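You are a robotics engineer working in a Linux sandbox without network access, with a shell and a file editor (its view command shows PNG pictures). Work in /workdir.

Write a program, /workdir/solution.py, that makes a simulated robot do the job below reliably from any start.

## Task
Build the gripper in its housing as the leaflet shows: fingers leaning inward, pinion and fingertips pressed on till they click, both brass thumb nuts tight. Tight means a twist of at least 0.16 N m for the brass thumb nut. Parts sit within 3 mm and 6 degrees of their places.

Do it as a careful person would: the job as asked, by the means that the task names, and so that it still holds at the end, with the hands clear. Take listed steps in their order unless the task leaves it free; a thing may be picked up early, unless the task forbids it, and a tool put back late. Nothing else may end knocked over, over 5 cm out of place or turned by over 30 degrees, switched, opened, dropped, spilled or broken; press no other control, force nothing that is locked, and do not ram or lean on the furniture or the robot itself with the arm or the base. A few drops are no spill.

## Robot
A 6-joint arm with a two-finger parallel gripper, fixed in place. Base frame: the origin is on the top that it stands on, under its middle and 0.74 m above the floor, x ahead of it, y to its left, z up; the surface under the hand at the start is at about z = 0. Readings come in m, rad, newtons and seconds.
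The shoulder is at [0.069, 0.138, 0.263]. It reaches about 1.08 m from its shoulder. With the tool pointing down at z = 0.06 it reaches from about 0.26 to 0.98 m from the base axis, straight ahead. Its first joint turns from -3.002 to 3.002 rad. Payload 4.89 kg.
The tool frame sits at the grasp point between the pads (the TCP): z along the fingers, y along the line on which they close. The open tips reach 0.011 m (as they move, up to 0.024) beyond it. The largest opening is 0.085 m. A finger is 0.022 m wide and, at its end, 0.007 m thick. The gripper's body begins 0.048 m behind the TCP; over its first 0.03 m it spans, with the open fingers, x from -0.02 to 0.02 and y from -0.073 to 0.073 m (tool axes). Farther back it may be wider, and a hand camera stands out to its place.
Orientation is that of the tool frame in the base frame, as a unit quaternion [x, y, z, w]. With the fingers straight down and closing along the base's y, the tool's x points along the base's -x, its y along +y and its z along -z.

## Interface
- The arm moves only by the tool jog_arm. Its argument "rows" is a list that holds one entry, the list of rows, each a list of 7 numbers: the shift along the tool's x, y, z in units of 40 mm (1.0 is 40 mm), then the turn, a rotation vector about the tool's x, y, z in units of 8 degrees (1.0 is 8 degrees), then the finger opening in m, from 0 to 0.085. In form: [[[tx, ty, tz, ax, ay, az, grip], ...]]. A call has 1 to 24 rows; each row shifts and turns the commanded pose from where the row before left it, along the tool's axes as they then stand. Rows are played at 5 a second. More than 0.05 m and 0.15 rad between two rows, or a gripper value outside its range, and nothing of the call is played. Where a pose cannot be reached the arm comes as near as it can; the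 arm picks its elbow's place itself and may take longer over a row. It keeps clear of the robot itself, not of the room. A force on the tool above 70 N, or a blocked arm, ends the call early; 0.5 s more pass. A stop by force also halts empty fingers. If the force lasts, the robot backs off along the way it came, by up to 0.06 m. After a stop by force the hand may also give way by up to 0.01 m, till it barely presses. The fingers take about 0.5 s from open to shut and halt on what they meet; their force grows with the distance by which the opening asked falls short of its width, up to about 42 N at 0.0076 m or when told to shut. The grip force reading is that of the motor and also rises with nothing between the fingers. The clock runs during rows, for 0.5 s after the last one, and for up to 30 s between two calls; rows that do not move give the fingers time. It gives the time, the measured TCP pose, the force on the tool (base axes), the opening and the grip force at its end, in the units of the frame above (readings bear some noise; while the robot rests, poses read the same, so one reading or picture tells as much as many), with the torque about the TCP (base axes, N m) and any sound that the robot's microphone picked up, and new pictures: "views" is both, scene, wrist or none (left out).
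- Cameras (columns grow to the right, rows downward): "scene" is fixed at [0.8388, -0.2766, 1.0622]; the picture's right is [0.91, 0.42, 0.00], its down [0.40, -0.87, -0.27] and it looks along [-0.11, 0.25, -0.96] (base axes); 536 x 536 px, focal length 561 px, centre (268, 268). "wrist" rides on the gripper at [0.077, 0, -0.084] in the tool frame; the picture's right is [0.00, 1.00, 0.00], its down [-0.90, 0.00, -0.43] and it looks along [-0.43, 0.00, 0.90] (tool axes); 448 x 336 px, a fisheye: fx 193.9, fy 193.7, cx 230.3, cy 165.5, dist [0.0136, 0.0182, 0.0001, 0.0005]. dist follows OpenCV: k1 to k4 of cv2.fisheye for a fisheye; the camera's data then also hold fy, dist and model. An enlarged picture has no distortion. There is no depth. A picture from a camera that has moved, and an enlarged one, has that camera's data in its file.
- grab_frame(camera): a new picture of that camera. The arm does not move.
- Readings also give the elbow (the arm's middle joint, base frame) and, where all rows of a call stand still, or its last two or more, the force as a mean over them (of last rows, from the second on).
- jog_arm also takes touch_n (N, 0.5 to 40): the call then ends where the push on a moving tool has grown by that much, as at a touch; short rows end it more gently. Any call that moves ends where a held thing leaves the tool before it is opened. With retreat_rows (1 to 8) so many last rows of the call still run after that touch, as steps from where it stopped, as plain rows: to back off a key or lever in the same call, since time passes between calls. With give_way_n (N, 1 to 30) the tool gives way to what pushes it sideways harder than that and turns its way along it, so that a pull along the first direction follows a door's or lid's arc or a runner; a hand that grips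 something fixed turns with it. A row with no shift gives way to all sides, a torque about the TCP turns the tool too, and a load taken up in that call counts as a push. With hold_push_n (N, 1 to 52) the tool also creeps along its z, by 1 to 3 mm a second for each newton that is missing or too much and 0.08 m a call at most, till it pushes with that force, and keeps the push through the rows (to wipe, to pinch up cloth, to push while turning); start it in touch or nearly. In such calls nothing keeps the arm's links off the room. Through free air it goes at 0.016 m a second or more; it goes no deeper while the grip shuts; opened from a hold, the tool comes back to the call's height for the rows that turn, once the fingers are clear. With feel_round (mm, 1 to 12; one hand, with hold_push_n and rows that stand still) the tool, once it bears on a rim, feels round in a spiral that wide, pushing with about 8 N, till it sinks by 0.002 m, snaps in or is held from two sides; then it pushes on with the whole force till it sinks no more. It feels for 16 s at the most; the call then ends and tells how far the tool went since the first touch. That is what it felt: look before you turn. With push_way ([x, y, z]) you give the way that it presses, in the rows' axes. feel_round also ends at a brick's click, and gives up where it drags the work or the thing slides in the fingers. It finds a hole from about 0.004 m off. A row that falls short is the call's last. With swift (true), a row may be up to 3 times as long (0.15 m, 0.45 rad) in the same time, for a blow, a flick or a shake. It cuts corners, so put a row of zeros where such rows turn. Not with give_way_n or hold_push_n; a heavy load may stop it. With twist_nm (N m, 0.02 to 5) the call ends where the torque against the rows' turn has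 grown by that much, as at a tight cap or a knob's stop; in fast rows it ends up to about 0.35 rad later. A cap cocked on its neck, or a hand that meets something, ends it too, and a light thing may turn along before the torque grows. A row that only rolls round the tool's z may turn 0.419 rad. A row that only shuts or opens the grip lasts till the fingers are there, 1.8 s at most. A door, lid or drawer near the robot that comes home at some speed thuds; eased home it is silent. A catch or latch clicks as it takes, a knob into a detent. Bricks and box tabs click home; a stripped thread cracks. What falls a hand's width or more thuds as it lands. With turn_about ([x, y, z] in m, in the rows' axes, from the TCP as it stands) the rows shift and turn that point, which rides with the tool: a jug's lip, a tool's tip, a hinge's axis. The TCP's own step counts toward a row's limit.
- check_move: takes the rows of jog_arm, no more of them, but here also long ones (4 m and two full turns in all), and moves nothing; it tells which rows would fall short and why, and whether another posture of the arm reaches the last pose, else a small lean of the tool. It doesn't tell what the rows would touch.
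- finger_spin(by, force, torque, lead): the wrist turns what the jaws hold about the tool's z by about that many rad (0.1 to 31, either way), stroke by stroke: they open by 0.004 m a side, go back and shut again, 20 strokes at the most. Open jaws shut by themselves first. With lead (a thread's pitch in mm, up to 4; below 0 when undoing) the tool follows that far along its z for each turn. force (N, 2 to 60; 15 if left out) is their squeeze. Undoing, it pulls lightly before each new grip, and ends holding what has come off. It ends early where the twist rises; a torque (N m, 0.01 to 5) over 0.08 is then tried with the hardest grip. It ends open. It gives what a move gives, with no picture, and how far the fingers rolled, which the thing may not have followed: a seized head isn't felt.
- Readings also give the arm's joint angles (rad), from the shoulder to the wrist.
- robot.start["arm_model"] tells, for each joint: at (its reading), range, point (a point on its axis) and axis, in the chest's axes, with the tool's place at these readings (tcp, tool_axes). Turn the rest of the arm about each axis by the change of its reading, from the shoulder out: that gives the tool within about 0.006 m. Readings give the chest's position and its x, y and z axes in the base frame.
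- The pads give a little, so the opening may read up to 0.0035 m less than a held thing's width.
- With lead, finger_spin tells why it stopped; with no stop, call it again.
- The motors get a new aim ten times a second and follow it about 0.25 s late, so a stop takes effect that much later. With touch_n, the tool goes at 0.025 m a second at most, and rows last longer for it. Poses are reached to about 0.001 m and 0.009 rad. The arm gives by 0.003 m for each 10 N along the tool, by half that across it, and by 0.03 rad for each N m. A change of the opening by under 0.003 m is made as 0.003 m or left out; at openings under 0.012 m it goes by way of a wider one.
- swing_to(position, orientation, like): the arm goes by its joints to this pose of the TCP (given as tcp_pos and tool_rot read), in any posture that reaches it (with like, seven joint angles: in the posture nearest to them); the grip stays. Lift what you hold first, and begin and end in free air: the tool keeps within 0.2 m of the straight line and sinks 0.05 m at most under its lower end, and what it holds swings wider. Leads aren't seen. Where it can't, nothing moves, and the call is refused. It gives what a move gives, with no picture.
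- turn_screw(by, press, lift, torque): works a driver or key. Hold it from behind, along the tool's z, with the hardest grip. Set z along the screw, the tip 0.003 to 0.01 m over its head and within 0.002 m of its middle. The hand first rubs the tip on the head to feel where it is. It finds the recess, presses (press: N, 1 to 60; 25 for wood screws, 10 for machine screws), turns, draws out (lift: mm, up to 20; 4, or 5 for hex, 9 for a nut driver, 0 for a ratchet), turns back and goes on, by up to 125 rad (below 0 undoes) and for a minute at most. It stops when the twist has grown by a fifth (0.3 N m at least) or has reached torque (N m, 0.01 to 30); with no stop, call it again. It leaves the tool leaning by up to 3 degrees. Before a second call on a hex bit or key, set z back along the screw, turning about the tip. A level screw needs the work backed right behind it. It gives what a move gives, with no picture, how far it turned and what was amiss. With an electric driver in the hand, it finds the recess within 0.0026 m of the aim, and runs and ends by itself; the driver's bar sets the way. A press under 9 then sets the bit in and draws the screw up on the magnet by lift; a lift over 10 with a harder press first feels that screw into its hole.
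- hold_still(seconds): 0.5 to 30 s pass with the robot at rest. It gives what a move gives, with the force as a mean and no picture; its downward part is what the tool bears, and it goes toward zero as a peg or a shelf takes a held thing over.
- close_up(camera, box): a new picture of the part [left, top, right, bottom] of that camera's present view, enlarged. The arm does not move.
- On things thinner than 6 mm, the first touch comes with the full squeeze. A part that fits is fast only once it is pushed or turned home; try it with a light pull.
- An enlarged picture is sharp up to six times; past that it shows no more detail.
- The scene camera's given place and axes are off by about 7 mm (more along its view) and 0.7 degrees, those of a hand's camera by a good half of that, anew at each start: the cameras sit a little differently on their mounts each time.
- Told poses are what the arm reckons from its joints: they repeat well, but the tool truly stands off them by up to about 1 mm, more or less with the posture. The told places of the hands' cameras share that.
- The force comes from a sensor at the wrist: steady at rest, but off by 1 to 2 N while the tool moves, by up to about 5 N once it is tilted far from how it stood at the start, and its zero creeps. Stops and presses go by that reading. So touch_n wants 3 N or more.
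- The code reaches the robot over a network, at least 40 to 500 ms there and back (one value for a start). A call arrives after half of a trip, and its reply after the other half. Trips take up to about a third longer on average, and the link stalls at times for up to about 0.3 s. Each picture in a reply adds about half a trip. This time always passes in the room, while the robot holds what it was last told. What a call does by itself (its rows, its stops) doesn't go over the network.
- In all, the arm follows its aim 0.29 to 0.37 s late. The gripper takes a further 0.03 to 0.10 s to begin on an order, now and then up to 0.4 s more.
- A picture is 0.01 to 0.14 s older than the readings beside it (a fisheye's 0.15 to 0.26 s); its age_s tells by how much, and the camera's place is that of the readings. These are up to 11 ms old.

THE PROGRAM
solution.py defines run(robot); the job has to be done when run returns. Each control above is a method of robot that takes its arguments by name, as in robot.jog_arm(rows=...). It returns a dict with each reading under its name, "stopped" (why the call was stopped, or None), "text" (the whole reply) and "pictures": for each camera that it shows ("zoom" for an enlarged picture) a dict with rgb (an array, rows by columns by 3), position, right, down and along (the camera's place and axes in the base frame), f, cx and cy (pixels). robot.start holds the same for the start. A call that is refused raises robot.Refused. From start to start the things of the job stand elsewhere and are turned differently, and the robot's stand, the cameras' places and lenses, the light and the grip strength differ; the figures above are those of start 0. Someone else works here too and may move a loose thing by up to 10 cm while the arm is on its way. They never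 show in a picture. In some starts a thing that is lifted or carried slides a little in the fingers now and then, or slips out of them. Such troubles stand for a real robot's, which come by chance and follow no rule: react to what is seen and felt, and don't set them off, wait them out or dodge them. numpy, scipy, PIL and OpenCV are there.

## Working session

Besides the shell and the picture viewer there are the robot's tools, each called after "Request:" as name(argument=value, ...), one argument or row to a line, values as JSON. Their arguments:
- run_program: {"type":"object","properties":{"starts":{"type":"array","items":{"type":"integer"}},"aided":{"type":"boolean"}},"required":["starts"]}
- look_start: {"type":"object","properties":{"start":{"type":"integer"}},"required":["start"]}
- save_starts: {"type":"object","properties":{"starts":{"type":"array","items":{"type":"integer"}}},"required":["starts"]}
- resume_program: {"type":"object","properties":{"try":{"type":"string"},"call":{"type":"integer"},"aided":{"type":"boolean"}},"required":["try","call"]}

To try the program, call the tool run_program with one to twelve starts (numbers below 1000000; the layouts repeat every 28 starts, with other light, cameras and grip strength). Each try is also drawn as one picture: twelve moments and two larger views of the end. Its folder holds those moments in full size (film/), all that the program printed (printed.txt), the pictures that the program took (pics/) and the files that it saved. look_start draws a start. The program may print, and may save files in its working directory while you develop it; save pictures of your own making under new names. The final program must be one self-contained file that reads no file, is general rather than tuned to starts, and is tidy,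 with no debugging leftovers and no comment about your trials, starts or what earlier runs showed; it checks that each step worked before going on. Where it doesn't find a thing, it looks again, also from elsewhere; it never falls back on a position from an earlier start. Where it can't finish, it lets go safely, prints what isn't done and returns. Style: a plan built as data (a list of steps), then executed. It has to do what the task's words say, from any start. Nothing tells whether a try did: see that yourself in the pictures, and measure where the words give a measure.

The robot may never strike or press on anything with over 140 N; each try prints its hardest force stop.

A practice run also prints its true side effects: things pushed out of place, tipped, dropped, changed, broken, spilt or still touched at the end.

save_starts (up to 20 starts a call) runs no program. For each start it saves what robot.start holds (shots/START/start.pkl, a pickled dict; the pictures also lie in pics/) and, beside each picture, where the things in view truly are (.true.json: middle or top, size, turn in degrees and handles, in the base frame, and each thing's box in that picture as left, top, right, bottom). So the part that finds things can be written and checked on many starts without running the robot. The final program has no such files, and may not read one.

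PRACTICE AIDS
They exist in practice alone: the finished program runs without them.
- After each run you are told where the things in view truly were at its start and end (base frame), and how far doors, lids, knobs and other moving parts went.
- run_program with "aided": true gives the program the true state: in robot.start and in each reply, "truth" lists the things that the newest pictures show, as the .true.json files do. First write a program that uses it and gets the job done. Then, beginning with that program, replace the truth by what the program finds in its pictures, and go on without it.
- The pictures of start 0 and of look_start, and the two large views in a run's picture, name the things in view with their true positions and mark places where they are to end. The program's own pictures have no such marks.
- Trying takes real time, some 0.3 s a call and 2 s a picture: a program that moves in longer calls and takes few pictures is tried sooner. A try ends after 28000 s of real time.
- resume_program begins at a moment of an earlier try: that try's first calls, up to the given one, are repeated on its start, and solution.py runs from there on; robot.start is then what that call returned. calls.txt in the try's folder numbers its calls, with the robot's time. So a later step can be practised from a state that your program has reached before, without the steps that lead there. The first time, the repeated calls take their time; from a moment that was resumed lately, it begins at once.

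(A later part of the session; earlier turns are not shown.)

```bash
cd /workdir && ls -la . src dev runs | head -100 && cat build.sh && wc -l src/*
```

```text
.:
total 136
drwxr-xr-x  8 agent agent  4096 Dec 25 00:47 .
drwxr-xr-x 22 root  root   4096 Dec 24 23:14 ..
-rwxr-xr-x  1 agent agent   147 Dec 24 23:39 build.sh
drwxr-xr-x  2 agent agent  4096 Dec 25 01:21 dev
-rw-r--r--  1 agent agent   528 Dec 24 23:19 mont.py
drwxr-xr-x  2 agent agent  4096 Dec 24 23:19 pics
-rw-r--r--  1 agent agent   256 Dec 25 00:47 resume.py
drwxr-xr-x 30 agent agent  4096 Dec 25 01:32 runs
drwxr-xr-x 30 agent agent  4096 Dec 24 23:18 shots
-rw-r--r--  1 agent agent 87803 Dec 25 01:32 solution.py
drwxr-xr-x  2 agent agent  4096 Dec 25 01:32 src
drwxr-xr-x  3 agent agent  4096 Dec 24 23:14 start0

dev:
total 268
drwxr-xr-x 2 agent agent  4096 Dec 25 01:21 .
drwxr-xr-x 8 agent agent  4096 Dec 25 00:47 ..
-rw-r--r-- 1 agent agent  4658 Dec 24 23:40 H28.pkl
-rw-r--r-- 1 agent agent  9228 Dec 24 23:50 HL28.pkl
-rw-r--r-- 1 agent agent  3178 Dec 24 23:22 base.py
-rw-r--r-- 1 agent agent  8426 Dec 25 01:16 blob.py
-rw-r--r-- 1 agent agent  1974 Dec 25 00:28 dbg.py
-rw-r--r-- 1 agent agent   599 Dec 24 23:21 e1.py
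-rw-r--r-- 1 agent agent  1339 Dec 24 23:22 e2.py
-rw-r--r-- 1 agent agent   547 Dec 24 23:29 e3.py
-rw-r--r-- 1 agent agent  1583 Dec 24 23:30 e4.py
-rw-r--r-- 1 agent agent   641 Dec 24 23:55 e5.py
-rw-r--r-- 1 agent agent   505 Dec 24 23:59 e6.py
-rw-r--r-- 1 agent agent   662 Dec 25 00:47 e7.py
-rw-r--r-- 1 agent agent  2253 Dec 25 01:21 e8.py
-rw-r--r-- 1 agent agent  1280 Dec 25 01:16 e9.py
-rw-r--r-- 1 agent agent   543 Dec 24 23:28 h8.pkl
-rw-r--r-- 1 agent agent  6637 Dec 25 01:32 log.py
-rw-r--r-- 1 agent agent   612 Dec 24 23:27 m1.py
-rw-r--r-- 1 agent agent  1845 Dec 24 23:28 m2.py
-rw-r--r-- 1 agent agent  1328 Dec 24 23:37 m3.py
-rw-r--r-- 1 agent agent  2472 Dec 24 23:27 measure.py
-rw-r--r-- 1 agent agent   563 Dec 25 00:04 mock.py
-rw-r--r-- 1 agent agent  3441 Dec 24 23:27 models.py
-rw-r--r-- 1 agent agent  2196 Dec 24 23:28 parts8.pkl
-rw-r--r-- 1 agent agent   700 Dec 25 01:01 show.py
-rw-r--r-- 1 agent agent 81166 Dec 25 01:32 sol.py
-rw-r--r-- 1 agent agent  1053 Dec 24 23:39 t1.py
-rw-r--r-- 1 agent agent  1070 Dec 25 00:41 t10.py
-rw-r--r-- 1 agent agent   521 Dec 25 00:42 t11.py
-rw-r--r-- 1 agent agent   952 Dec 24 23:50 t2.py
-rw-r--r-- 1 agent agent  1289 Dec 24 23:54 t3.py
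-rw-r--r-- 1 agent agent   538 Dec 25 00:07 t4.py
-rw-r--r-- 1 agent agent  1082 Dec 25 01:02 t5.py
-rw-r--r-- 1 agent agent   334 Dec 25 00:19 t6.py
-rw-r--r-- 1 agent agent   822 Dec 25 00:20 t7.py
-rw-r--r-- 1 agent agent  1312 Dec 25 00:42 t8.py
-rw-r--r-- 1 agent agent  1534 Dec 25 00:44 t8b.py
-rw-r--r-- 1 agent agent   831 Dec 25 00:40 t9.py
-rw-r--r-- 1 agent agent    17 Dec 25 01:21 upto.py
-rw-r--r-- 1 agent agent  5222 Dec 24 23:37 vis.py

runs:
total 120
drwxr-xr-x 30 agent agent 4096 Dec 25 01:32 .
drwxr-xr-x  8 agent agent 4096 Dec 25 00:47 ..
drwxr-xr-x  4 agent agent 4096 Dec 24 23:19 003_start0
drwxr-xr-x  4 agent agent 4096 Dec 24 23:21 004_start0
drwxr-xr-x  4 agent agent 4096 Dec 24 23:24 005_start8
drwxr-xr-x  4 agent agent 4096 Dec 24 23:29 006_start8
drwxr-xr-x  4 agent agent 4096 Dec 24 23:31 007_start7
drwxr-xr-x  4 agent agent 4096 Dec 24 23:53 008_start11
drwxr-xr-x  4 agent agent 4096 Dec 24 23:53 008_start2
drwxr-xr-x  4 agent agent 4096 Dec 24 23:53 008_start23
drwxr-xr-x  4 agent agent 4096 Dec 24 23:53 008_start8
drwxr-xr-x  4 agent agent 4096 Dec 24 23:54 009_start23
drwxr-xr-x  4 agent agent 4096 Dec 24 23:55 010_start23
drwxr-xr-x  4 agent agent 4096 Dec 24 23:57 011_start23
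drwxr-xr-x  4 agent agent 4096 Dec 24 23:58 012_start23
drwxr-xr-x  3 agent agent 4096 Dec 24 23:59 013_start23
drwxr-xr-x  4 agent agent 4096 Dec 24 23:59 014_start23
drwxr-xr-x  4 agent agent 4096 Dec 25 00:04 015_start23
drwxr-xr-x  4 agent agent 4096 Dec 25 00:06 016_start0
drwxr-xr-x  4 agent agent 4096 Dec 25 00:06 016_start11
drwxr-xr-x  4 agent agent 4096 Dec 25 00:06 016_start18
drwxr-xr-x  4 agent agent 4096 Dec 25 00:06 016_start2
drwxr-xr-x  4 agent agent 4096 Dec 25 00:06 016_start23
drwxr-xr-x  4 agent agent 4096 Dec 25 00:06 016_start26
drwxr-xr-x  4 agent agent 4096 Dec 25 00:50 017_start8
drwxr-xr-x  4 agent agent 4096 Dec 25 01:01 018_start8
drwxr-xr-x  4 agent agent 4096 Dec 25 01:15 019_start8
drwxr-xr-x  4 agent agent 4096 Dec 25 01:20 020_start8
drwxr-xr-x  4 agent agent 4096 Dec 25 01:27 021_start8
drwxr-xr-x  4 agent agent 4096 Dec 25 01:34 022_start21

src:
total 120
drwxr-xr-x 2 agent agent  4096 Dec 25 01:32 .
drwxr-xr-x 8 agent agent  4096 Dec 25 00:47 ..
-rw-r--r-- 1 agent agent  2472 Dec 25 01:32 00_head.py
-rw-r--r-- 1 agent agent 10290 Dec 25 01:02 10_shapes.py
-rw-r--r-- 1 agent agent  4168 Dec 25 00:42 20_kinds.py
#!/bin/bash
cd /workdir; cat src/[0-9]*.py > dev/sol.py
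if [ -n "$1" ]; then cat dev/sol.py "$@" > solution.py; else cp dev/sol.py solution.py; fi
   90 src/00_head.py
  214 src/10_shapes.py
   85 src/20_kinds.py
  302 src/30_vision.py
   90 src/40_body.py
   87 src/50_arm.py
  100 src/60_room.py
  149 src/65_grips.py
  186 src/70_bench.py
   32 src/75_plan.py
  321 src/80_work.py
   29 src/90_plan.py
   25 src/90_run.py
 1710 total
```

```bash
cd /workdir && cat src/00_head.py src/10_shapes.py src/20_kinds.py
```

```text
"""Builds the rack-and-pinion gripper of the leaflet in its housing.

Every part is known as a shape. The shapes are fitted to the edges in the
pictures: on the table, in the fingers and once put in. The job is a list of
steps (PLAN); each step fetches a part, puts it in and checks the result.
Lengths are in metres, except in the shape tables, which are in millimetres.
"""
from contextlib import suppress
from copy import copy
from dataclasses import dataclass, replace
from functools import cached_property, lru_cache
from itertools import product

import cv2
import numpy as np
from numpy.linalg import inv, norm
from scipy.spatial import ConvexHull, KDTree
from scipy.spatial.transform import Rotation

MM = 0.001
DEG = np.pi / 180
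EX, EY, EZ = np.eye(3)


class Trouble(Exception):
    """Something did not go as it should."""


# ---------------------------------------------------------------- frames

def frame(shift=(0, 0, 0), turn=(0, 0, 0)):
    """A pose as a 4 x 4 matrix, from a shift and a rotation vector."""
    pose = np.eye(4)
    pose[:3, :3] = cv2.Rodrigues(np.array(turn, float))[0]
    pose[:3, 3] = shift
    return pose


def axes_frame(x, y, z, origin):
    pose = np.eye(4)
    pose[:3] = np.column_stack([x, y, z, origin])
    return pose


def spin(angle):
    return frame(turn=(0, 0, angle))


def raised(pose, height):
    return frame((0, 0, height)) @ pose


def apply(pose, points):
    return np.asarray(points) @ pose[:3, :3].T + pose[:3, 3]


def turn_of(pose):
    return Rotation.from_matrix(pose[:3, :3]).as_rotvec()


def unit(vector):
    return vector / (norm(vector, axis=-1, keepdims=True) + 1e-12)


def cross(a, b):
    return np.array([a[1] * b[2] - a[2] * b[1], a[2] * b[0] - a[0] * b[2], a[0] * b[1] - a[1] * b[0]])


def swing(start, end):
    """The shortest rotation vector that takes one direction to another."""
    axis = cross(start, end)
    angle = np.arctan2(norm(axis), start @ end)
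    return angle * (unit(axis) if norm(axis) > 1e-9 else EY)


def apart(a, b):
    """The distance and the angle between two poses."""
    return norm(a[:3, 3] - b[:3, 3]), norm(turn_of(inv(a) @ b))


def part_way(start, end, share):
    step = inv(start) @ end
    return start @ frame(share * step[:3, 3], share * turn_of(step))


def nudged(pose, pivot, change):
    """The pose shifted by change[:3] and turned by change[3:] about the pivot."""
    return frame(pivot + change[:3], change[3:6]) @ frame(-pivot) @ pose


# ---------------------------------------------------------------- shapes

def rect(x0, x1, y0, y1, z):
    return [(x0, y0, z), (x1, y0, z), (x1, y1, z), (x0, y1, z)]


def box(x0, x1, y0, y1, z0, z1):
    return rect(x0, x1, y0, y1, z0) + rect(x0, x1, y0, y1, z1)


def ring(radius, z, y=0.0, sides=20):
    angles = np.arange(sides) * 2 * np.pi / sides
    return [(radius * np.cos(a), y + radius * np.sin(a), z) for a in angles]


def rod(radius, z0, z1, y=0.0, sides=20):
    return ring(radius, z0, y, sides) + ring(radius, z1, y, sides)


def rounded(corners, radius):
    """The solid that balls of this radius span when set at the corners."""
    ball = unit(np.array([p for p in product((-1, 0, 1), repeat=3) if any(p)], float))
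    return (np.array(corners, float)[:, None] + radius * ball).reshape(-1, 3)


def loop(points, normal):
    """Lines round the points, drawn on a face with this normal."""
    return [(a, b, normal) for a, b in zip(points, points[1:] + points[:1])]


def belt(x0, x1, y0, y1, z):
    """Lines round the four sides of a box."""
    sides = zip(loop(rect(x0, x1, y0, y1, z), None), (-EY, EX, EY, -EX))
    return [(a, b, normal) for (a, b, _), normal in sides]


class Solid:
    """A union of convex pieces, each given by its corners in millimetres."""

    def __init__(self, pieces):
        self.hulls = [ConvexHull(np.array(piece, float) * MM) for piece in pieces]
        planes = [np.unique(hull.equations.round(7), axis=0) for hull in self.hulls]
        self.planes = np.vstack(planes)
        self.first_plane = np.cumsum([0] + [len(p) for p in planes[:-1]])
        self.pieces = [hull.points[hull.vertices] for hull in self.hulls]
        self.corners = np.vstack(self.pieces)
        self.middle = (self.corners.min(0) + self.corners.max(0)) / 2
        self.radius = norm(self.corners - self.middle, axis=1).max()

    def distance(self, points):
        """How far the points lie outside (a lower bound); below zero inside."""
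        heights = self.planes[:, :3] @ points.T + self.planes[:, 3:]
        return np.min([piece.max(0) for piece in np.split(heights, self.first_plane[1:])], axis=0)

    def hides(self, eye, points, margin=-0.15 * MM):
        """Whether the solid, grown by the margin, lies between the eye and each point."""
        rays = points - eye
        hidden = norm(np.cross(unit(rays), self.middle - eye), axis=1) < self.radius + abs(margin)
        if hidden.any():
            rate = rays[hidden] @ self.planes[:, :3].T
            rate[abs(rate) < 1e-12] = 1e-12
            crossing = (margin - self.planes[:, :3] @ eye - self.planes[:, 3]) / rate
            enter = np.maximum.reduceat(np.where(rate < 0, crossing, 0), self.first_plane, axis=1)
            leave = np.minimum.reduceat(np.where(rate > 0, crossing, 1), self.first_plane, axis=1)
            hidden[hidden] = (np.maximum(enter, 0) < np.minimum(leave, 1)).any(1)
        return hidden


class Shape(Solid):
    """A solid with lines drawn on it.

    It keeps points along its edges, to be matched with pictures, and points
    on its skin, to read its colour and to keep the hand clear of it.
    """

    def __init__(self, pieces, lines=(), spacing=0.8):
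        super().__init__(pieces)
        self.mass_centre = np.average([piece.mean(0) for piece in self.pieces], 0,
                                      [hull.volume for hull in self.hulls])
        self._sample_edges(lines, spacing * MM)
        self._sample_skin(4 * spacing * MM)

    def _sample_edges(self, lines, spacing):
        edges = [(np.array(a) * MM, np.array(b) * MM, n, n) for a, b, n in lines]
        for hull in self.hulls:
            normals = hull.equations[:, :3]
            for (face, corner), other in np.ndenumerate(hull.neighbors):
                if face < other and normals[face] @ normals[other] < 0.9999:
                    ends = hull.points[np.delete(hull.simplices[face], corner)]
                    edges.append((*ends, normals[face], normals[other]))
        samples = []
        for a, b, left, right in edges:
            count = round(norm(b - a) / spacing)
            samples += [(a + (b - a) * (i + 0.5) / count, unit(b - a), left, right)
                        for i in range(count)]
        points, along, left, right = np.array(samples, float).transpose(1, 0, 2)
        bend = (left * right).sum(1)
        drawn = bend > 0.9999
        outer = np.ones(len(points), bool)
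        for own, other in ((left, right), (right, left)):
            onto_face = unit(own * bend[:, None] - other)
            outer &= self.distance(points + 0.1 * MM * (own + onto_face)) > 0
        keep = outer | drawn
        self.points, self.along = points[keep], along[keep]
        self.left, self.right = left[keep], right[keep]
        self.sharp = (drawn | (bend < 0.75))[keep]

    def _sample_skin(self, spacing):
        random = np.random.default_rng(0)
        points, normals = [], []
        for hull in self.hulls:
            faces = hull.points[hull.simplices]
            areas = norm(np.cross(faces[:, 1] - faces[:, 0], faces[:, 2] - faces[:, 0]), axis=1)
            chosen = random.choice(len(faces), int(hull.area / spacing ** 2) + 1, p=areas / areas.sum())
            weights = random.dirichlet(np.ones(3), len(chosen))
            points.append(np.einsum("nk,nkd->nd", weights, faces[chosen]))
            normals.append(hull.equations[chosen, :3])
        points, normals = np.vstack(points), np.vstack(normals)
        outer = self.distance(points + 0.1 * MM * normals) > 0
        self.skin, self.skin_normals = points[outer], normals[outer]
        outline = np.vstack([self.corners, self.points])
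        _, distinct = np.unique(np.round(outline / spacing), axis=0, return_index=True)
        self.cloud = np.vstack([self.skin, outline[distinct]])

    def edges_seen(self, eye, most=2000):
        """The indices of the edge points that show from this eye (in the shape's frame)."""
        rays = eye - self.points
        left, right = (rays * self.left).sum(1) > 0, (rays * self.right).sum(1) > 0
        end_on = abs((unit(rays) * self.along).sum(1)) > 0.88
        facing = np.flatnonzero(((left != right) | (left & self.sharp)) & ~end_on)
        facing = facing[::len(facing) // most + 1]
        return facing[~self.hides(eye, self.points[facing])]

    def skin_seen(self, eye):
        facing = self.skin[(unit(eye - self.skin) * self.skin_normals).sum(1) > 0.2]
        return facing[~self.hides(eye, facing)]


def housing_shape():
    """Origin on the table under the pinion's axis; the servo's pocket lies toward +x."""
    pieces = [box(-45.8, -10.3, -10.2, 10.2, 27, 46.2), box(30.2, 45.8, -10.2, 10.2, 27, 46.2),
              box(-10.3, 30.2, -10.2, 10.2, 27, 32), rod(45, 0, 6, sides=36)]
    for s in (1, -1):
        pieces += [box(-75.4, 75.4, s * 31.6, s * 34.6, 27, 79.5),
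                   box(-75.4, 75.4, s * 16.4, s * 31.6, 27, 69.8),
                   box(s * 45.8, s * 75.4, -16.4, 16.4, 27, 69.8),
                   box(-45.8, 45.8, s * 10.2, s * 16.4, 27, 46.2),
                   box(-13.6, 13.6, s * 34.6, s * 56.5, 62.7, 79.5),
                   rod(3, 79.5, 90, s * 45.9, 12) + ring(2.1, 92, s * 45.9, 12)]
    return Shape(pieces, spacing=1.2)


def servo_shape():
    outline = (-9.75, 29.7, -9.7, 9.7)
    pieces = [box(*outline, 0.2, 35.6), rod(3, 37.9, 42.5) + ring(2.25, 43.9)]
    return Shape(pieces, belt(*outline, 10) + belt(*outline, 26.4))


def pinion_shape():
    """Eighteen teeth, with a gap on the x axis and so a tooth on the y axis."""
    flank = ((15.1, 1.75), (18.06, 1.3), (19.75, 0.53))
    tooth = [(x, s * y, z) for x, y in flank for s in (1, -1) for z in (0, 9)]
    teeth = [apply(spin((10 + 20 * i) * DEG), tooth) for i in range(18)]
    return Shape([rod(15.6, 0, 9, sides=36)] + teeth, loop(ring(3.3, 9), EZ) + loop(ring(3.3, 0), -EZ))


def rack_shape():
    """Origin under the post; the toothed bar runs along +x."""
    pieces = [box(-7.9, 74.7, -30.8, -20.4, 0, 8.1), box(-7.9, 8, -20.4, 10, 0, 8.1),
              box(-6, 6, -5, 5, 8.1, 30) + rect(-4.9, 4.9, -3.9, 3.9, 32.1)]
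    flank = ((2.27, -20.4), (0.72, -16.15))
    for x in 12.05 + 6.27 * np.arange(10):
        pieces.append([(x + s * half, y, z) for half, y in flank for s in (1, -1) for z in (0, 8.1)])
    return Shape(pieces)


def cover_shape():
    corner = [(15.7 + 10.1 * np.cos(a), 46.5 + 10.1 * np.sin(a)) for a in np.linspace(0, np.pi / 2, 5)]
    plate = [(i * x, j * y, z) for x, y in corner for i in (1, -1) for j in (1, -1) for z in (0, 4.8)]
    holes = [line for y in (45.9, -45.9) for z, normal in ((4.8, EZ), (0, -EZ))
             for line in loop(ring(3.75, z, y), normal)]
    return Shape([plate, box(-12.5, 12.5, -7.8, 7.8, 4.8, 16.6)], holes)


def nut_shape():
    bore = loop(ring(3.3, 13.1), EZ) + loop(ring(3.3, 0), -EZ)
    return Shape([rod(10.85, 4.1, 13.1, sides=32), rod(7.7, 0, 4.1)], bore)


def finger_shape():
    """Origin at the mouth of the socket; the finger leans toward +x."""
    knee = rect(-8.95, 8.95, -8.35, 8.35, 26)
    head = rect(2.9, 17.05, -8.35, 8.35, 54.7) + [(17.05, -8.35, 43.7), (17.05, 8.35, 43.7)]
    pieces = [rounded(rect(-8.95, 8.95, -8.35, 8.35, 1.2) + knee, 1.2), rounded(knee + head, 1.2),
              box(6, 14, -5, 5, 55.9, 63.1) + rect(7, 13, -4, 4, 64)]
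    return Shape(pieces, loop(rect(-6.4, 6.4, -5.4, 5.4, 0), -EZ))


def tip_shape():
    """Origin at the mouth of the socket; both x faces are ribbed."""
    ribs = [((s * 8.1, -6.5, z), (s * 8.1, 6.5, z), s * EX) for s in (1, -1) for z in (12.5, 16, 19.5)]
    pieces = [box(-7.85, 7.85, -9.3, 9.3, 0, 8.8), rounded(box(-6.1, 6.1, -7.5, 7.5, 10.8, 20.9), 2)]
    return Shape(pieces, loop(rect(-4.6, 4.6, -5.5, 5.5, 0), -EZ) + ribs)


def leaflet_shape():
    """Origin at the middle of its lower edge; it leans back toward +y, with a ruled frame on its face."""
    up = unit(np.array([0, 134, 265.0]))
    rules = [((-201, v), (201, v)) for v in (7, 93.5, 180, 266)]
    rules += [((u, 7 if u % 201 == 0 else 93.5), (u, 266)) for u in (-201, -100.5, 0, 100.5, 201)]
    lines = [(*(u * EX + v * up for u, v in rule), np.cross(EX, up)) for rule in rules]
    return Shape([rect(-210, 210, 0, 1, 0) + rect(-210, 210, 134, 135, 265)], lines, spacing=3)


@dataclass(eq=False)
class Kind:
    """A kind of part: its shape and colour, and where it can be gripped."""

    name: str
    shape: Shape
    colour: str
    grips: list = ()        # for putting it in: (centre in mm, closing axis, width in mm)
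    spare_grips: list = ()  # more of them, only for moving it to a better place
    fold: int = 1           # it looks the same this many times in a turn about its z
    usual: int = 1          # it comes in one of its first so many rests
    flip: float = None      # the height of its middle in mm, if it is the same upside down

    def __post_init__(self):
        self.twins = [spin(2 * np.pi * i / self.fold) for i in range(self.fold)]
        if self.flip:
            self.twins += [twin @ frame((0, 0, 2 * self.flip * MM), np.pi * EX) for twin in self.twins]
        self.rests = self._rests()

    def _rests(self):
        """The poses in which it can lie on the table, centred on the origin; upright first."""
        hull = ConvexHull(self.shape.corners)
        downs, rests = [], []
        for down in [-EZ, *np.unique(hull.equations[:, :3].round(4), axis=0)]:
            pose = frame(turn=swing(unit(down), -EZ))
            corners = apply(pose, hull.points)
            feet = corners[corners[:, 2] < corners[:, 2].min() + 0.15 * MM, :2]
            base = cv2.convexHull((feet / MM).astype(np.float32))
            weight = apply(pose, self.shape.mass_centre)[:2] / MM
            known = any(twin[:3, :3] @ down @ other > 0.99 for other in downs for twin in self.twins)
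            if not known and (not rests or cv2.pointPolygonTest(base, weight.tolist(), True) > 0.4):
                downs.append(down)
                lift = -corners[:, 2].min() if rests else 0
                rests.append(frame((*-apply(pose, self.shape.middle)[:2], lift)) @ pose)
        return rests


@dataclass(eq=False)
class Thing:
    kind: Kind
    pose: np.ndarray
    support: float = 1.0

    @property
    def body(self):
        return self.kind.shape, self.pose

    @property
    def middle(self):
        return apply(self.pose, self.kind.shape.middle)

    @property
    def upright(self):
        return max((self.pose @ twin)[2, 2] for twin in self.kind.twins) > 0.985


def by_corners(centre, length, width, other=EX):
    """The two grips across the corners of a block that is so long along the other axis, and so wide along y."""
    return [(centre, unit(EY + side * other), (length + width) / np.sqrt(2)) for side in (1, -1)]


HOUSING = Kind("housing", housing_shape(), "dark")
LEAFLET = Kind("leaflet", leaflet_shape(), "grey")
SERVO = Kind("servo", servo_shape(), "dark", [((10, 0, 31), EX, 40)],
             [((10, 0, 27), EY, 20), ((10, 0, 18), EY, 20), *by_corners((10, 0, 27), 40, 20)])
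PINION = Kind("pinion", pinion_shape(), "yellow", [((0, 0, 4.5), EX, 39.2)], [((0, 0, 4.5), EZ, 9)], 18, flip=4.5)
RACK = Kind("rack", rack_shape(), "grey", [((0, 0, 19), EX, 12), ((0, 0, 19), EY, 10)],
            [((45, -23.5, 4), EY, 14.7), *by_corners((0, 0, 19), 12, 10)])
COVER = Kind("cover plate", cover_shape(), "grey", [((0, 0, 11), EY, 15.6), ((0, 0, 11), EX, 25)],
             [*by_corners((0, 0, 11), 25, 15.6), ((0, 0, 2.4), EX, 51.6)], 2)
NUT = Kind("thumb nut", nut_shape(), "yellow", [((0, 0, 8.5), EX, 21.7)], [], 32)
FINGER = Kind("finger", finger_shape(), "orange", [((7, 0, 44), EY, 19.2)],
              [((0, 0, 16), EX, 20.4), ((10, 0, 59.5), EX, 8), ((10, 0, 59.5), EY, 10),
               *by_corners((10, 0, 59.5), 8, 10)])
TIP = Kind("fingertip", tip_shape(), "teal", [((0, 0, 14), EY, 19), ((0, 0, 14), EX, 16.4)],
           [((0, 0, 11.5), EZ, 23), *by_corners((0, 0, 11.5), 22, 18, EZ)], 2, usual=2)
ROLLER = Kind("roller of the next kit", Shape([rod(6.5, 0, 16)], loop(ring(3.3, 16), EZ)), "yellow", fold=20)

# The bench, in the housing's frame: the wall behind it, and the room of the next kit and its leaflet.
WALL = 0.37
NEXT_KIT = Shape([box(405, 600, -180, 150, 0, 22), rect(390, 850, 150, 151, 0) + rect(390, 850, 284, 285, 265)],
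                 spacing=4)
STAND = Shape([box(-160, 190, -130, 130, 0, 100), np.add(rod(65, 100, 340), (60, 0, 0))], spacing=5)
```

```bash
cd /workdir && rm src/90_plan.py && cat src/30_vision.py src/40_body.py
```

```text
# ---------------------------------------------------------------- pictures

def camera_pose(picture):
    pose = axes_frame(picture["right"], picture["down"], picture["along"], picture["position"])
    return frame(pose[:3, 3], turn_of(pose))


def hidden(eye, points, bodies):
    """Which points lie behind one of the bodies (shape, pose)."""
    behind = np.zeros(len(points), bool)
    for shape, pose in bodies:
        back = inv(pose)
        behind |= shape.hides(apply(back, eye), apply(back, points), 0.5 * MM)
    return behind


class View:
    """An undistorted picture, its camera, and the bodies (shape, pose) that may be in the way."""

    def __init__(self, rgb, camera, focal, centre, blockers=()):
        self.rgb, self.camera, self.focal = rgb, camera, focal
        self.centre = np.array(centre, float) - 0.5
        self.eye = camera[:3, 3]
        self.blockers = list(blockers)
        self.smooth = cv2.GaussianBlur(rgb.astype(np.float32), (0, 0), 0.8)

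    def pixels(self, points):
        local = (points - self.eye) @ self.camera[:3, :3]
        return self.centre + self.focal * local[..., :2] / np.maximum(local[..., 2:], 1e-3)

    def point_at(self, pixel, height):
        """The point at this height that the pixel shows."""
        ray = self.camera[:3, :3] @ [*(pixel - self.centre), self.focal]
        return self.eye + ray * (height - self.eye[2]) / min(ray[2], -1e-3)

    def pixel_size(self, point):
        return (point - self.eye) @ self.camera[:3, 2] / self.focal

    def shows(self, points):
        """Which points are in the picture and not behind a blocker."""
        pixels = self.pixels(points)
        shown = ((pixels > 3) & (pixels < np.array(self.rgb.shape[1::-1]) - 4)).all(1)
        return shown & ~hidden(self.eye, points, self.blockers)

    def among(self, bodies):
        """The same picture, with more bodies that may be in the way."""
        view = copy(self)
        view.blockers = self.blockers + bodies
        return view

    def moved(self, shift):
        """The same picture, as if taken from a camera that is moved so."""
        return View(self.rgb, shift @ self.camera, self.focal, self.centre + 0.5, self.blockers)

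    def outline(self, shape, pose, chosen):
        """The pixels of these edge points, and the edges' normals there."""
        pixels = self.pixels(apply(pose, shape.points[chosen]))
        ahead = self.pixels(apply(pose, shape.points[chosen] + 0.1 * MM * shape.along[chosen]))
        return pixels, unit(ahead - pixels)[:, ::-1] * (1, -1)

    def read(self, pixels, image=None):
        pixels = np.asarray(pixels, np.float32).reshape(len(pixels), -1, 2)
        return cv2.remap(self.smooth if image is None else image, pixels, None,
                         cv2.INTER_LINEAR, borderMode=cv2.BORDER_REPLICATE)

    def find_edges(self, pixels, normals, reach):
        """How far along each normal the likeliest edge lies, and a weight for it."""
        steps = np.arange(-np.ceil(reach) - 2, np.ceil(reach) + 3)
        lines = pixels[:, None] + normals[:, None] * steps[:, None]
        along = normals[:, None, ::-1] * (1, -1)
        profile = sum(self.read(lines + along * side) for side in (-1.5, 0, 1.5)) / 3
        slope = norm(profile[:, 2:] - profile[:, :-2], axis=2) / 2
        before, here, after = slope[:, :-2], slope[:, 1:-1], slope[:, 2:]
        steps = steps[2:-2]
        merit = (here >= before) * (here >= after) * np.sqrt(here) * np.exp(-(steps / reach) ** 2)
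        best = np.arange(len(pixels)), merit.argmax(1)
        curve = np.minimum(before[best] - 2 * here[best] + after[best], -1e-6)
        offsets = steps[best[1]] + np.clip((before[best] - after[best]) / (2 * curve), -0.5, 0.5)
        return offsets, (merit[best] > 0) * np.clip((here[best] - 1.5) / 6, 0, 1)

    @cached_property
    def grain(self):
        """The edges' directions as complex numbers of doubled angle, up to 1 in size."""
        dx, dy = (cv2.Sobel(self.smooth, -1, *order, scale=1 / 8) for order in ((1, 0), (0, 1)))
        xx, xy, yy = (cv2.GaussianBlur((a * b).sum(2), (0, 0), 1)
                      for a, b in ((dx, dx), (dx, dy), (dy, dy)))
        return (xx - yy + 2j * xy) / (xx + yy + 4 * np.median(xx + yy) + 25)

    def overhead(self, point, half_width, step):
        """The surroundings of a point, as if the camera looked straight down."""
        size = 2 * int(half_width / step) + 1
        focal = (self.eye[2] - point[2]) / step
        camera = axes_frame(EX, -EY, -EZ, self.eye)
        grid = np.mgrid[:size, :size].transpose(2, 1, 0) - size // 2
        places = point + step * grid @ np.array([EX, -EY])
        blur = 0.4 * step / self.pixel_size(point)
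        rgb = self.read(self.pixels(places), cv2.GaussianBlur(self.rgb, (0, 0), blur))
        return View(rgb, camera, focal, size / 2 - (point - self.eye)[:2] * (1, -1) / step)

    @cached_property
    def colours(self):
        """For each colour of the parts, which pixels may be of it."""
        hue, depth, light = cv2.cvtColor(self.smooth, cv2.COLOR_RGB2HSV).transpose(2, 0, 1)
        hue = (hue + 20) % 360 - 20
        ground = np.percentile(light, 70)
        vivid = (depth > 0.4) & (light > 25)
        return {"orange": vivid & (hue > 9) & (hue < 31),
                "yellow": ((depth > 0.3) | ((depth > 0.1) & (light > 245))) & (light > 25) & (hue > 31) & (hue < 70),
                "teal": vivid & (hue > 150) & (hue < 195),
                "dark": ((light < 0.65 * ground) & (depth < 0.55)) | (vivid & (hue < 9)),
                "grey": (depth < 0.33) & (light > 0.3 * ground)}

    def cover_mask(self, bodies, margin):
        """The pixels that the bodies cover, grown by so many pixels."""
        mask = np.zeros(self.rgb.shape[:2], np.uint8)
        for shape, pose in bodies:
            for piece in shape.pieces:
                pixels = np.clip(self.pixels(apply(pose, piece)), -5000, 5000)
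                cv2.fillConvexPoly(mask, cv2.convexHull(pixels.round().astype(np.int32)), 1)
        return cv2.dilate(mask, np.ones((2 * margin + 1,) * 2, np.uint8)) > 0


def edges_in(view, shape, pose):
    chosen = shape.edges_seen(apply(inv(pose), view.eye))
    return chosen[view.shows(apply(pose, shape.points[chosen]))]


def fit_edges(shape, views, place, spread, reach, rounds=8):
    """Find the numbers x for which the shape at place(x, view) lies on the views' edges.

    Each number is expected within its spread of zero; reach is how far off
    the edges may be at first.
    """
    spread = np.array(spread, float)
    x = np.zeros(len(spread))
    for reach in np.geomspace(reach, 0.4 * MM, rounds):
        slopes, misses, weights, scales = [], [], [], []
        for view in views:
            pose = place(x * spread, view)
            chosen = edges_in(view, shape, pose)
            if len(chosen) < 10:
                continue
            pixels, normals = view.outline(shape, pose, chosen)
            span = max(2.0, reach / view.pixel_size(apply(pose, shape.middle)))
            miss, weight = view.find_edges(pixels, normals, span)
            moved = [view.pixels(apply(place((x + 0.01 * step) * spread, view), shape.points[chosen]))
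                     for step in np.eye(len(x))]
            slopes.append(((np.array(moved) - pixels) * normals).sum(2).T / 0.01)
            misses.append(miss)
            weights.append(0.2 * weight)
            scales.append(np.full(len(miss), span / 3))
        if not slopes:
            break
        slope, miss, weight, scale = map(np.concatenate, (slopes, misses, weights, scales))
        change = np.zeros(len(x))
        for _ in range(5):
            trusted = slope.T * weight / (1 + ((slope @ change - miss) / scale) ** 2) ** 2
            change = np.linalg.solve(trusted @ slope + np.eye(len(x)), trusted @ miss - x)
        x += change
    return x * spread


def fit_pose(shape, views, pose, spread, reach, axes=np.eye(4)):
    """The pose, refined; the spread holds three shifts and three turns in the given axes.

    The shape may seem a little larger or smaller than it is, so that its size tells little of its distance.
    """
    pivot, basis = apply(pose, shape.middle), axes[:3, :3]

    def place(x, _):
        grown = frame(-x[6] * shape.middle) @ np.diag([1 + x[6]] * 3 + [1])
        return nudged(pose, pivot, np.r_[basis @ x[:3], basis @ x[3:6]]) @ grown

    x = fit_edges(shape, views, place, (*spread, 0.1 * MM / shape.radius), reach)
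    return place(np.r_[x[:6], 0], None)


def counter_grain(pixels, normals, blur):
    """The conjugate of the grain that these edges would give in a picture with this much blur."""
    tree = KDTree(pixels)
    pairs = tree.sparse_distance_matrix(tree, 2.5 * blur, output_type="ndarray")
    weights = np.exp(-0.5 * (pairs["v"] / blur) ** 2)
    sums = np.zeros(len(pixels), np.complex64)
    np.add.at(sums, pairs["i"], (weights * (normals @ (1, -1j))[pairs["j"]] ** 2).astype(np.complex64))
    return sums / np.bincount(pairs["i"], weights).astype(np.float32)


def support(view, shape, pose):
    """The share of a shape's edges that the picture bears out."""
    facing = shape.edges_seen(apply(inv(pose), view.eye), 900)
    chosen = facing[view.shows(apply(pose, shape.points[facing]))]
    if len(chosen) < 20:
        return 0.0
    pixels, normals = view.outline(shape, pose, chosen)
    slack = max(0.8, 0.3 * MM / view.pixel_size(apply(pose, shape.middle)))
    miss, weight = view.find_edges(pixels, normals, 2 * slack)
    columns, rows = pixels.round().astype(int).T
    wanted = counter_grain(pixels, normals, 1.6)
    aligned = (abs(np.angle(view.grain[rows, columns] * wanted)) < 50 * DEG) | (abs(wanted) < 0.3)
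    on_edge = (abs(miss) < slack) & (weight > 0) & aligned
    return on_edge.mean() * min(1.0, len(chosen) / len(facing) / 0.4)


def likeness(view, kind, pose):
    """How well edges and colour bear out a part on the table, from 0 to 1."""
    skin = apply(pose, kind.shape.skin_seen(apply(inv(pose), view.eye)))
    columns, rows = view.pixels(skin[view.shows(skin)]).round().astype(int).T
    coloured = view.colours[kind.colour][rows, columns].sum() / max(1, len(rows))
    return support(view, kind.shape, pose) * min(1.0, coloured / 0.7)


ON_TABLE = (10 * MM, 10 * MM, 0.05 * MM, 1e-5, 1e-5, 10 * DEG)


def guesses_for(view, kind, rest, near, radius, sweep):
    """The poses of this rest, within the radius of a point, that go best with the picture's grain."""
    shape = kind.shape
    step = (shape.radius + 0.022) / 65
    shifts = int(radius / step) + 1
    middle = near + apply(rest, shape.middle)[2] * EZ
    slant = norm(middle - view.eye) / (view.eye[2] - middle[2])
    top = view.overhead(middle, radius + 1.15 * slant * shape.radius + 3 * step, step)
    windows = np.lib.stride_tricks.sliding_window_view(top.grain.astype(np.complex64), (2 * shifts + 1,) * 2)
    fold = kind.fold if abs(rest[2, 2]) > 0.99 else 1
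    half = min(sweep, np.pi / fold)
    found = []
    for yaw in np.linspace(-half, half, int(half * shape.radius / step / 1.25) + 2)[:-1]:
        pose = frame(near, yaw * EZ) @ rest
        chosen = shape.edges_seen(apply(inv(pose), view.eye), 170 + 30 * fold)
        pixels, normals = top.outline(shape, pose, chosen)
        columns, rows = np.clip(pixels.round().astype(int) - shifts, 0, len(windows) - 1).T
        wanted = counter_grain(pixels, normals, 1.6 * max(1, view.pixel_size(middle) / step))
        scores = np.tensordot(wanted, windows[rows, columns], 1).real / abs(wanted).sum()
        row, column = np.unravel_index(scores.argmax(), scores.shape)
        found.append((scores.max(), frame((step * (column - shifts), step * (shifts - row), 0)) @ pose))
    least = max(0.12, 0.75 * max(score for score, _ in found))
    peaks = [(score, pose) for i, (score, pose) in enumerate(found)
             if score >= max(least, found[i - 1][0], found[(i + 1) % len(found)][0])]
    peaks.sort(key=lambda peak: -peak[0])
    return [fit_pose(shape, [view], pose, ON_TABLE, 2.5 * step) for _, pose in peaks[:4]]


def match(view, kind, near, radius, rests, sweep=np.pi):
    """The likeliest part of this kind on the table within the radius of a point; odd rests count for less."""
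    things = [Thing(kind, pose, likeness(view, kind, pose) * (1 if i < kind.usual else 0.9))
              for i, rest in enumerate(rests) for pose in guesses_for(view, kind, rest, near, radius, sweep)]
    return max(things, key=lambda thing: thing.support, default=Thing(kind, frame(near), 0.0))


def clusters(evidence, width, least, most=12):
    """The pixels round which the evidence is thickest, in windows of this width."""
    evidence = evidence.astype(np.float32)
    width = max(3, int(width))
    for _ in range(most):
        density = cv2.blur(evidence, (width, width), borderType=cv2.BORDER_CONSTANT)
        if density.max() < least:
            return
        row, column = np.unravel_index(density.argmax(), density.shape)
        top, left = max(0, row - width // 2), max(0, column - width // 2)
        window = evidence[top:row + width // 2 + 1, left:column + width // 2 + 1]
        yield np.argwhere(window).mean(0)[::-1] + (left, top)
        window[:] = 0


def spots_for(view, kind, table):
    """Points on the table that may hold such a part: its colour, near edges of several directions."""
    scale = view.pixel_size(view.point_at(view.centre, table))
    window = (int(0.016 / scale) | 1,) * 2
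    free = ~view.cover_mask(view.blockers, 4)
    grain = view.grain * (abs(view.grain) > 0.35) * free
    channels = cv2.blur(np.dstack([abs(grain), grain.real, grain.imag]), window)
    busy = (channels[..., 0] - norm(channels[..., 1:], axis=2) > 0.06).astype(np.uint8)
    evidence = view.colours[kind.colour] & free & (cv2.dilate(busy, np.ones(window)) > 0)
    height = kind.shape.middle[2]
    for pixel in clusters(evidence, 2 * kind.shape.radius / scale, 0.08):
        yield view.point_at(pixel, table + height) - height * EZ


def find_housing(view):
    """The likeliest housing among the dark things on a light ground."""
    width = 0.11 / view.pixel_size(view.point_at(view.centre, 0))
    light = view.smooth.max(2)
    ground = cv2.morphologyEx(light, cv2.MORPH_CLOSE, np.ones((int(width),) * 2, np.uint8))
    spots = (view.point_at(pixel, 0.06) * (1, 1, 0) for pixel in clusters(light < 0.65 * ground, width, 0.3, 6))
    return max((match(view, HOUSING, spot, 0.04, HOUSING.rests[:1]) for spot in spots),
               key=lambda thing: thing.support, default=Thing(HOUSING, frame(), 0.0))


def fit_housing_and_mount(views, housing):
    """The housing's pose and the error of the camera's mount, from pictures taken all round it."""
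    pivot = apply(housing, HOUSING.shape.middle)

    def place(x, view):
        return view.camera @ inv(frame(x[6:9], x[9:])) @ inv(view.camera) @ nudged(housing, pivot, x[:6])

    spread = (5 * MM, 5 * MM, 3 * MM, 0.3 * DEG, 0.3 * DEG, 2 * DEG, *[4 * MM] * 3, *[0.5 * DEG] * 3)
    x = fit_edges(HOUSING.shape, views, place, spread, 8 * MM, 14)
    if np.median([support(view, HOUSING.shape, place(x, view)) for view in views]) < 0.4:
        raise Trouble("the pictures of the housing do not agree")
    return nudged(housing, pivot, x[:6]), frame(x[6:9], x[9:])


# ---------------------------------------------------------------- the robot's body

SHOULDER = np.array([0.06, 0, 0.263])
UPPER_ARM, FOREARM, SIDESTEP, WRIST_LINK, HAND_LENGTH = 0.425, 0.392, 0.134, 0.1, 0.242
UPPER_ARM_SIDESTEP = 0.158
LINK_RADII = np.linspace([0.06, 0.06, 0.06, 0.05, 0.05, 0.05], [0.06, 0.06, 0.05, 0.05, 0.05, 0.045], 7).ravel()
ROLL_LIMIT = 2.95
WIDEST = 0.085


def finger_reach(opening):
    """How far beyond the TCP the fingers end; they swing forward as they close."""
    return (np.sqrt(57 ** 2 - (opening / MM / 2 - 6) ** 2) - 32.8) * MM


@lru_cache
def hand_solid(opening_mm, camera=True):
    """Pads, their backings, knuckles, links, body and camera, in the tool frame."""
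    end = finger_reach(opening_mm * MM) / MM
    pieces = [box(-38, 38, -38, 38, -180, -86), box(-20, 20, -38, 38, -86, -50), box(-57, -32, -15, 15, -125, -86)]
    if camera:
        pieces.append(box(38, 99, -15, 15, -125, -86))
    for s in (1, -1):
        face, back, knuckle = (s * (opening_mm / 2 + y) for y in (0, 6.5, 33))
        pieces += [box(-11, 11, face, back, end - 37.5, end - 2.5) + rect(-8.5, 8.5, face, back, end),
                   box(-7.5, 7.5, back, back + s * 6.5, end - 39, end - 14)
                   + rect(-7.5, 7.5, back, back + s * 4, end - 6),
                   box(-14, 14, face, knuckle, end - 60, end - 38) + rect(-14, 14, s * 20, s * 71, -70),
                   rect(-19.5, 19.5, face, face + s * 13, end - 40) + rect(-19.5, 19.5, 0, s * 25, -60),
                   box(-14, 14, 0, s * 71, -93, -66)]
    return Solid(pieces)


def wrist_axes(position, along):
    """For a TCP and the tool's z: the axes of the elbow and of the middle wrist joint."""
    x, y, _ = position - HAND_LENGTH * along - SHOULDER
    heading = np.arctan2(y, x) - np.arcsin(min(1.0, SIDESTEP / np.hypot(x, y)))
    elbow_axis = np.array([-np.sin(heading), np.cos(heading), 0])
    return elbow_axis, unit(cross(along, elbow_axis))


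def rolled(position, along, roll):
    """The tool's pose with its last joint at this angle."""
    _, outward = wrist_axes(position, along)
    return axes_frame(-outward, cross(outward, along), along, position) @ spin(roll)


def roll_of(tool):
    _, outward = wrist_axes(tool[:3, 3], tool[:3, 2])
    return np.arctan2(outward @ tool[:3, 1], -outward @ tool[:3, 0])


def tilt_of(pose):
    """The angle between a pose's z and the vertical, whichever way it points."""
    return np.arccos(min(1.0, abs(pose[2, 2])))


def arm_points(tool):
    """The centres of balls (LINK_RADII) that fill the arm's links, or None where it cannot hold the tool so."""
    elbow_axis, outward = wrist_axes(tool[:3, 3], tool[:3, 2])
    wrist = tool[:3, 3] - HAND_LENGTH * tool[:3, 2]
    bend = wrist - WRIST_LINK * outward
    span = bend - SIDESTEP * elbow_axis - SHOULDER
    length = norm(span)
    if not 0.2 < length < UPPER_ARM + FOREARM - 0.005 or abs(roll_of(tool)) > ROLL_LIMIT:
        return None
    ahead = (UPPER_ARM ** 2 - FOREARM ** 2 + length ** 2) / (2 * length)
    elbow = SHOULDER + (ahead * span + np.sqrt(UPPER_ARM ** 2 - ahead ** 2) * cross(span, elbow_axis)) / length
    aside = UPPER_ARM_SIDESTEP * elbow_axis
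    chain = np.array([SHOULDER + aside, elbow + aside, elbow, SHOULDER + span, bend, wrist,
                      wrist + 0.06 * tool[:3, 2]])
    return np.linspace(chain[:-1], chain[1:], 7).reshape(-1, 3)


def line(start, end, step=0.035, turn=0.13):
    """Poses on the straight way between two, with the last joint kept within its range."""
    rolls, lean = (roll_of(start), roll_of(end)), swing(start[:3, 2], end[:3, 2])
    distance, angle = apart(start, end)
    if abs(rolls[1] - rolls[0]) > 1:
        angle = max(angle, abs(rolls[1] - rolls[0]))
    for count in range(int(max(distance / step, angle / turn)) + 1, 200, 2):
        poses = [rolled(start[:3, 3] + share * (end - start)[:3, 3],
                        frame(turn=share * lean)[:3, :3] @ start[:3, 2],
                        rolls[0] + share * (rolls[1] - rolls[0]))
                 for share in np.linspace(0, 1, count + 1)]
        if all(apart(a, b)[1] < 0.145 for a, b in zip(poses, poses[1:])):
            break
    return poses[1:]
```

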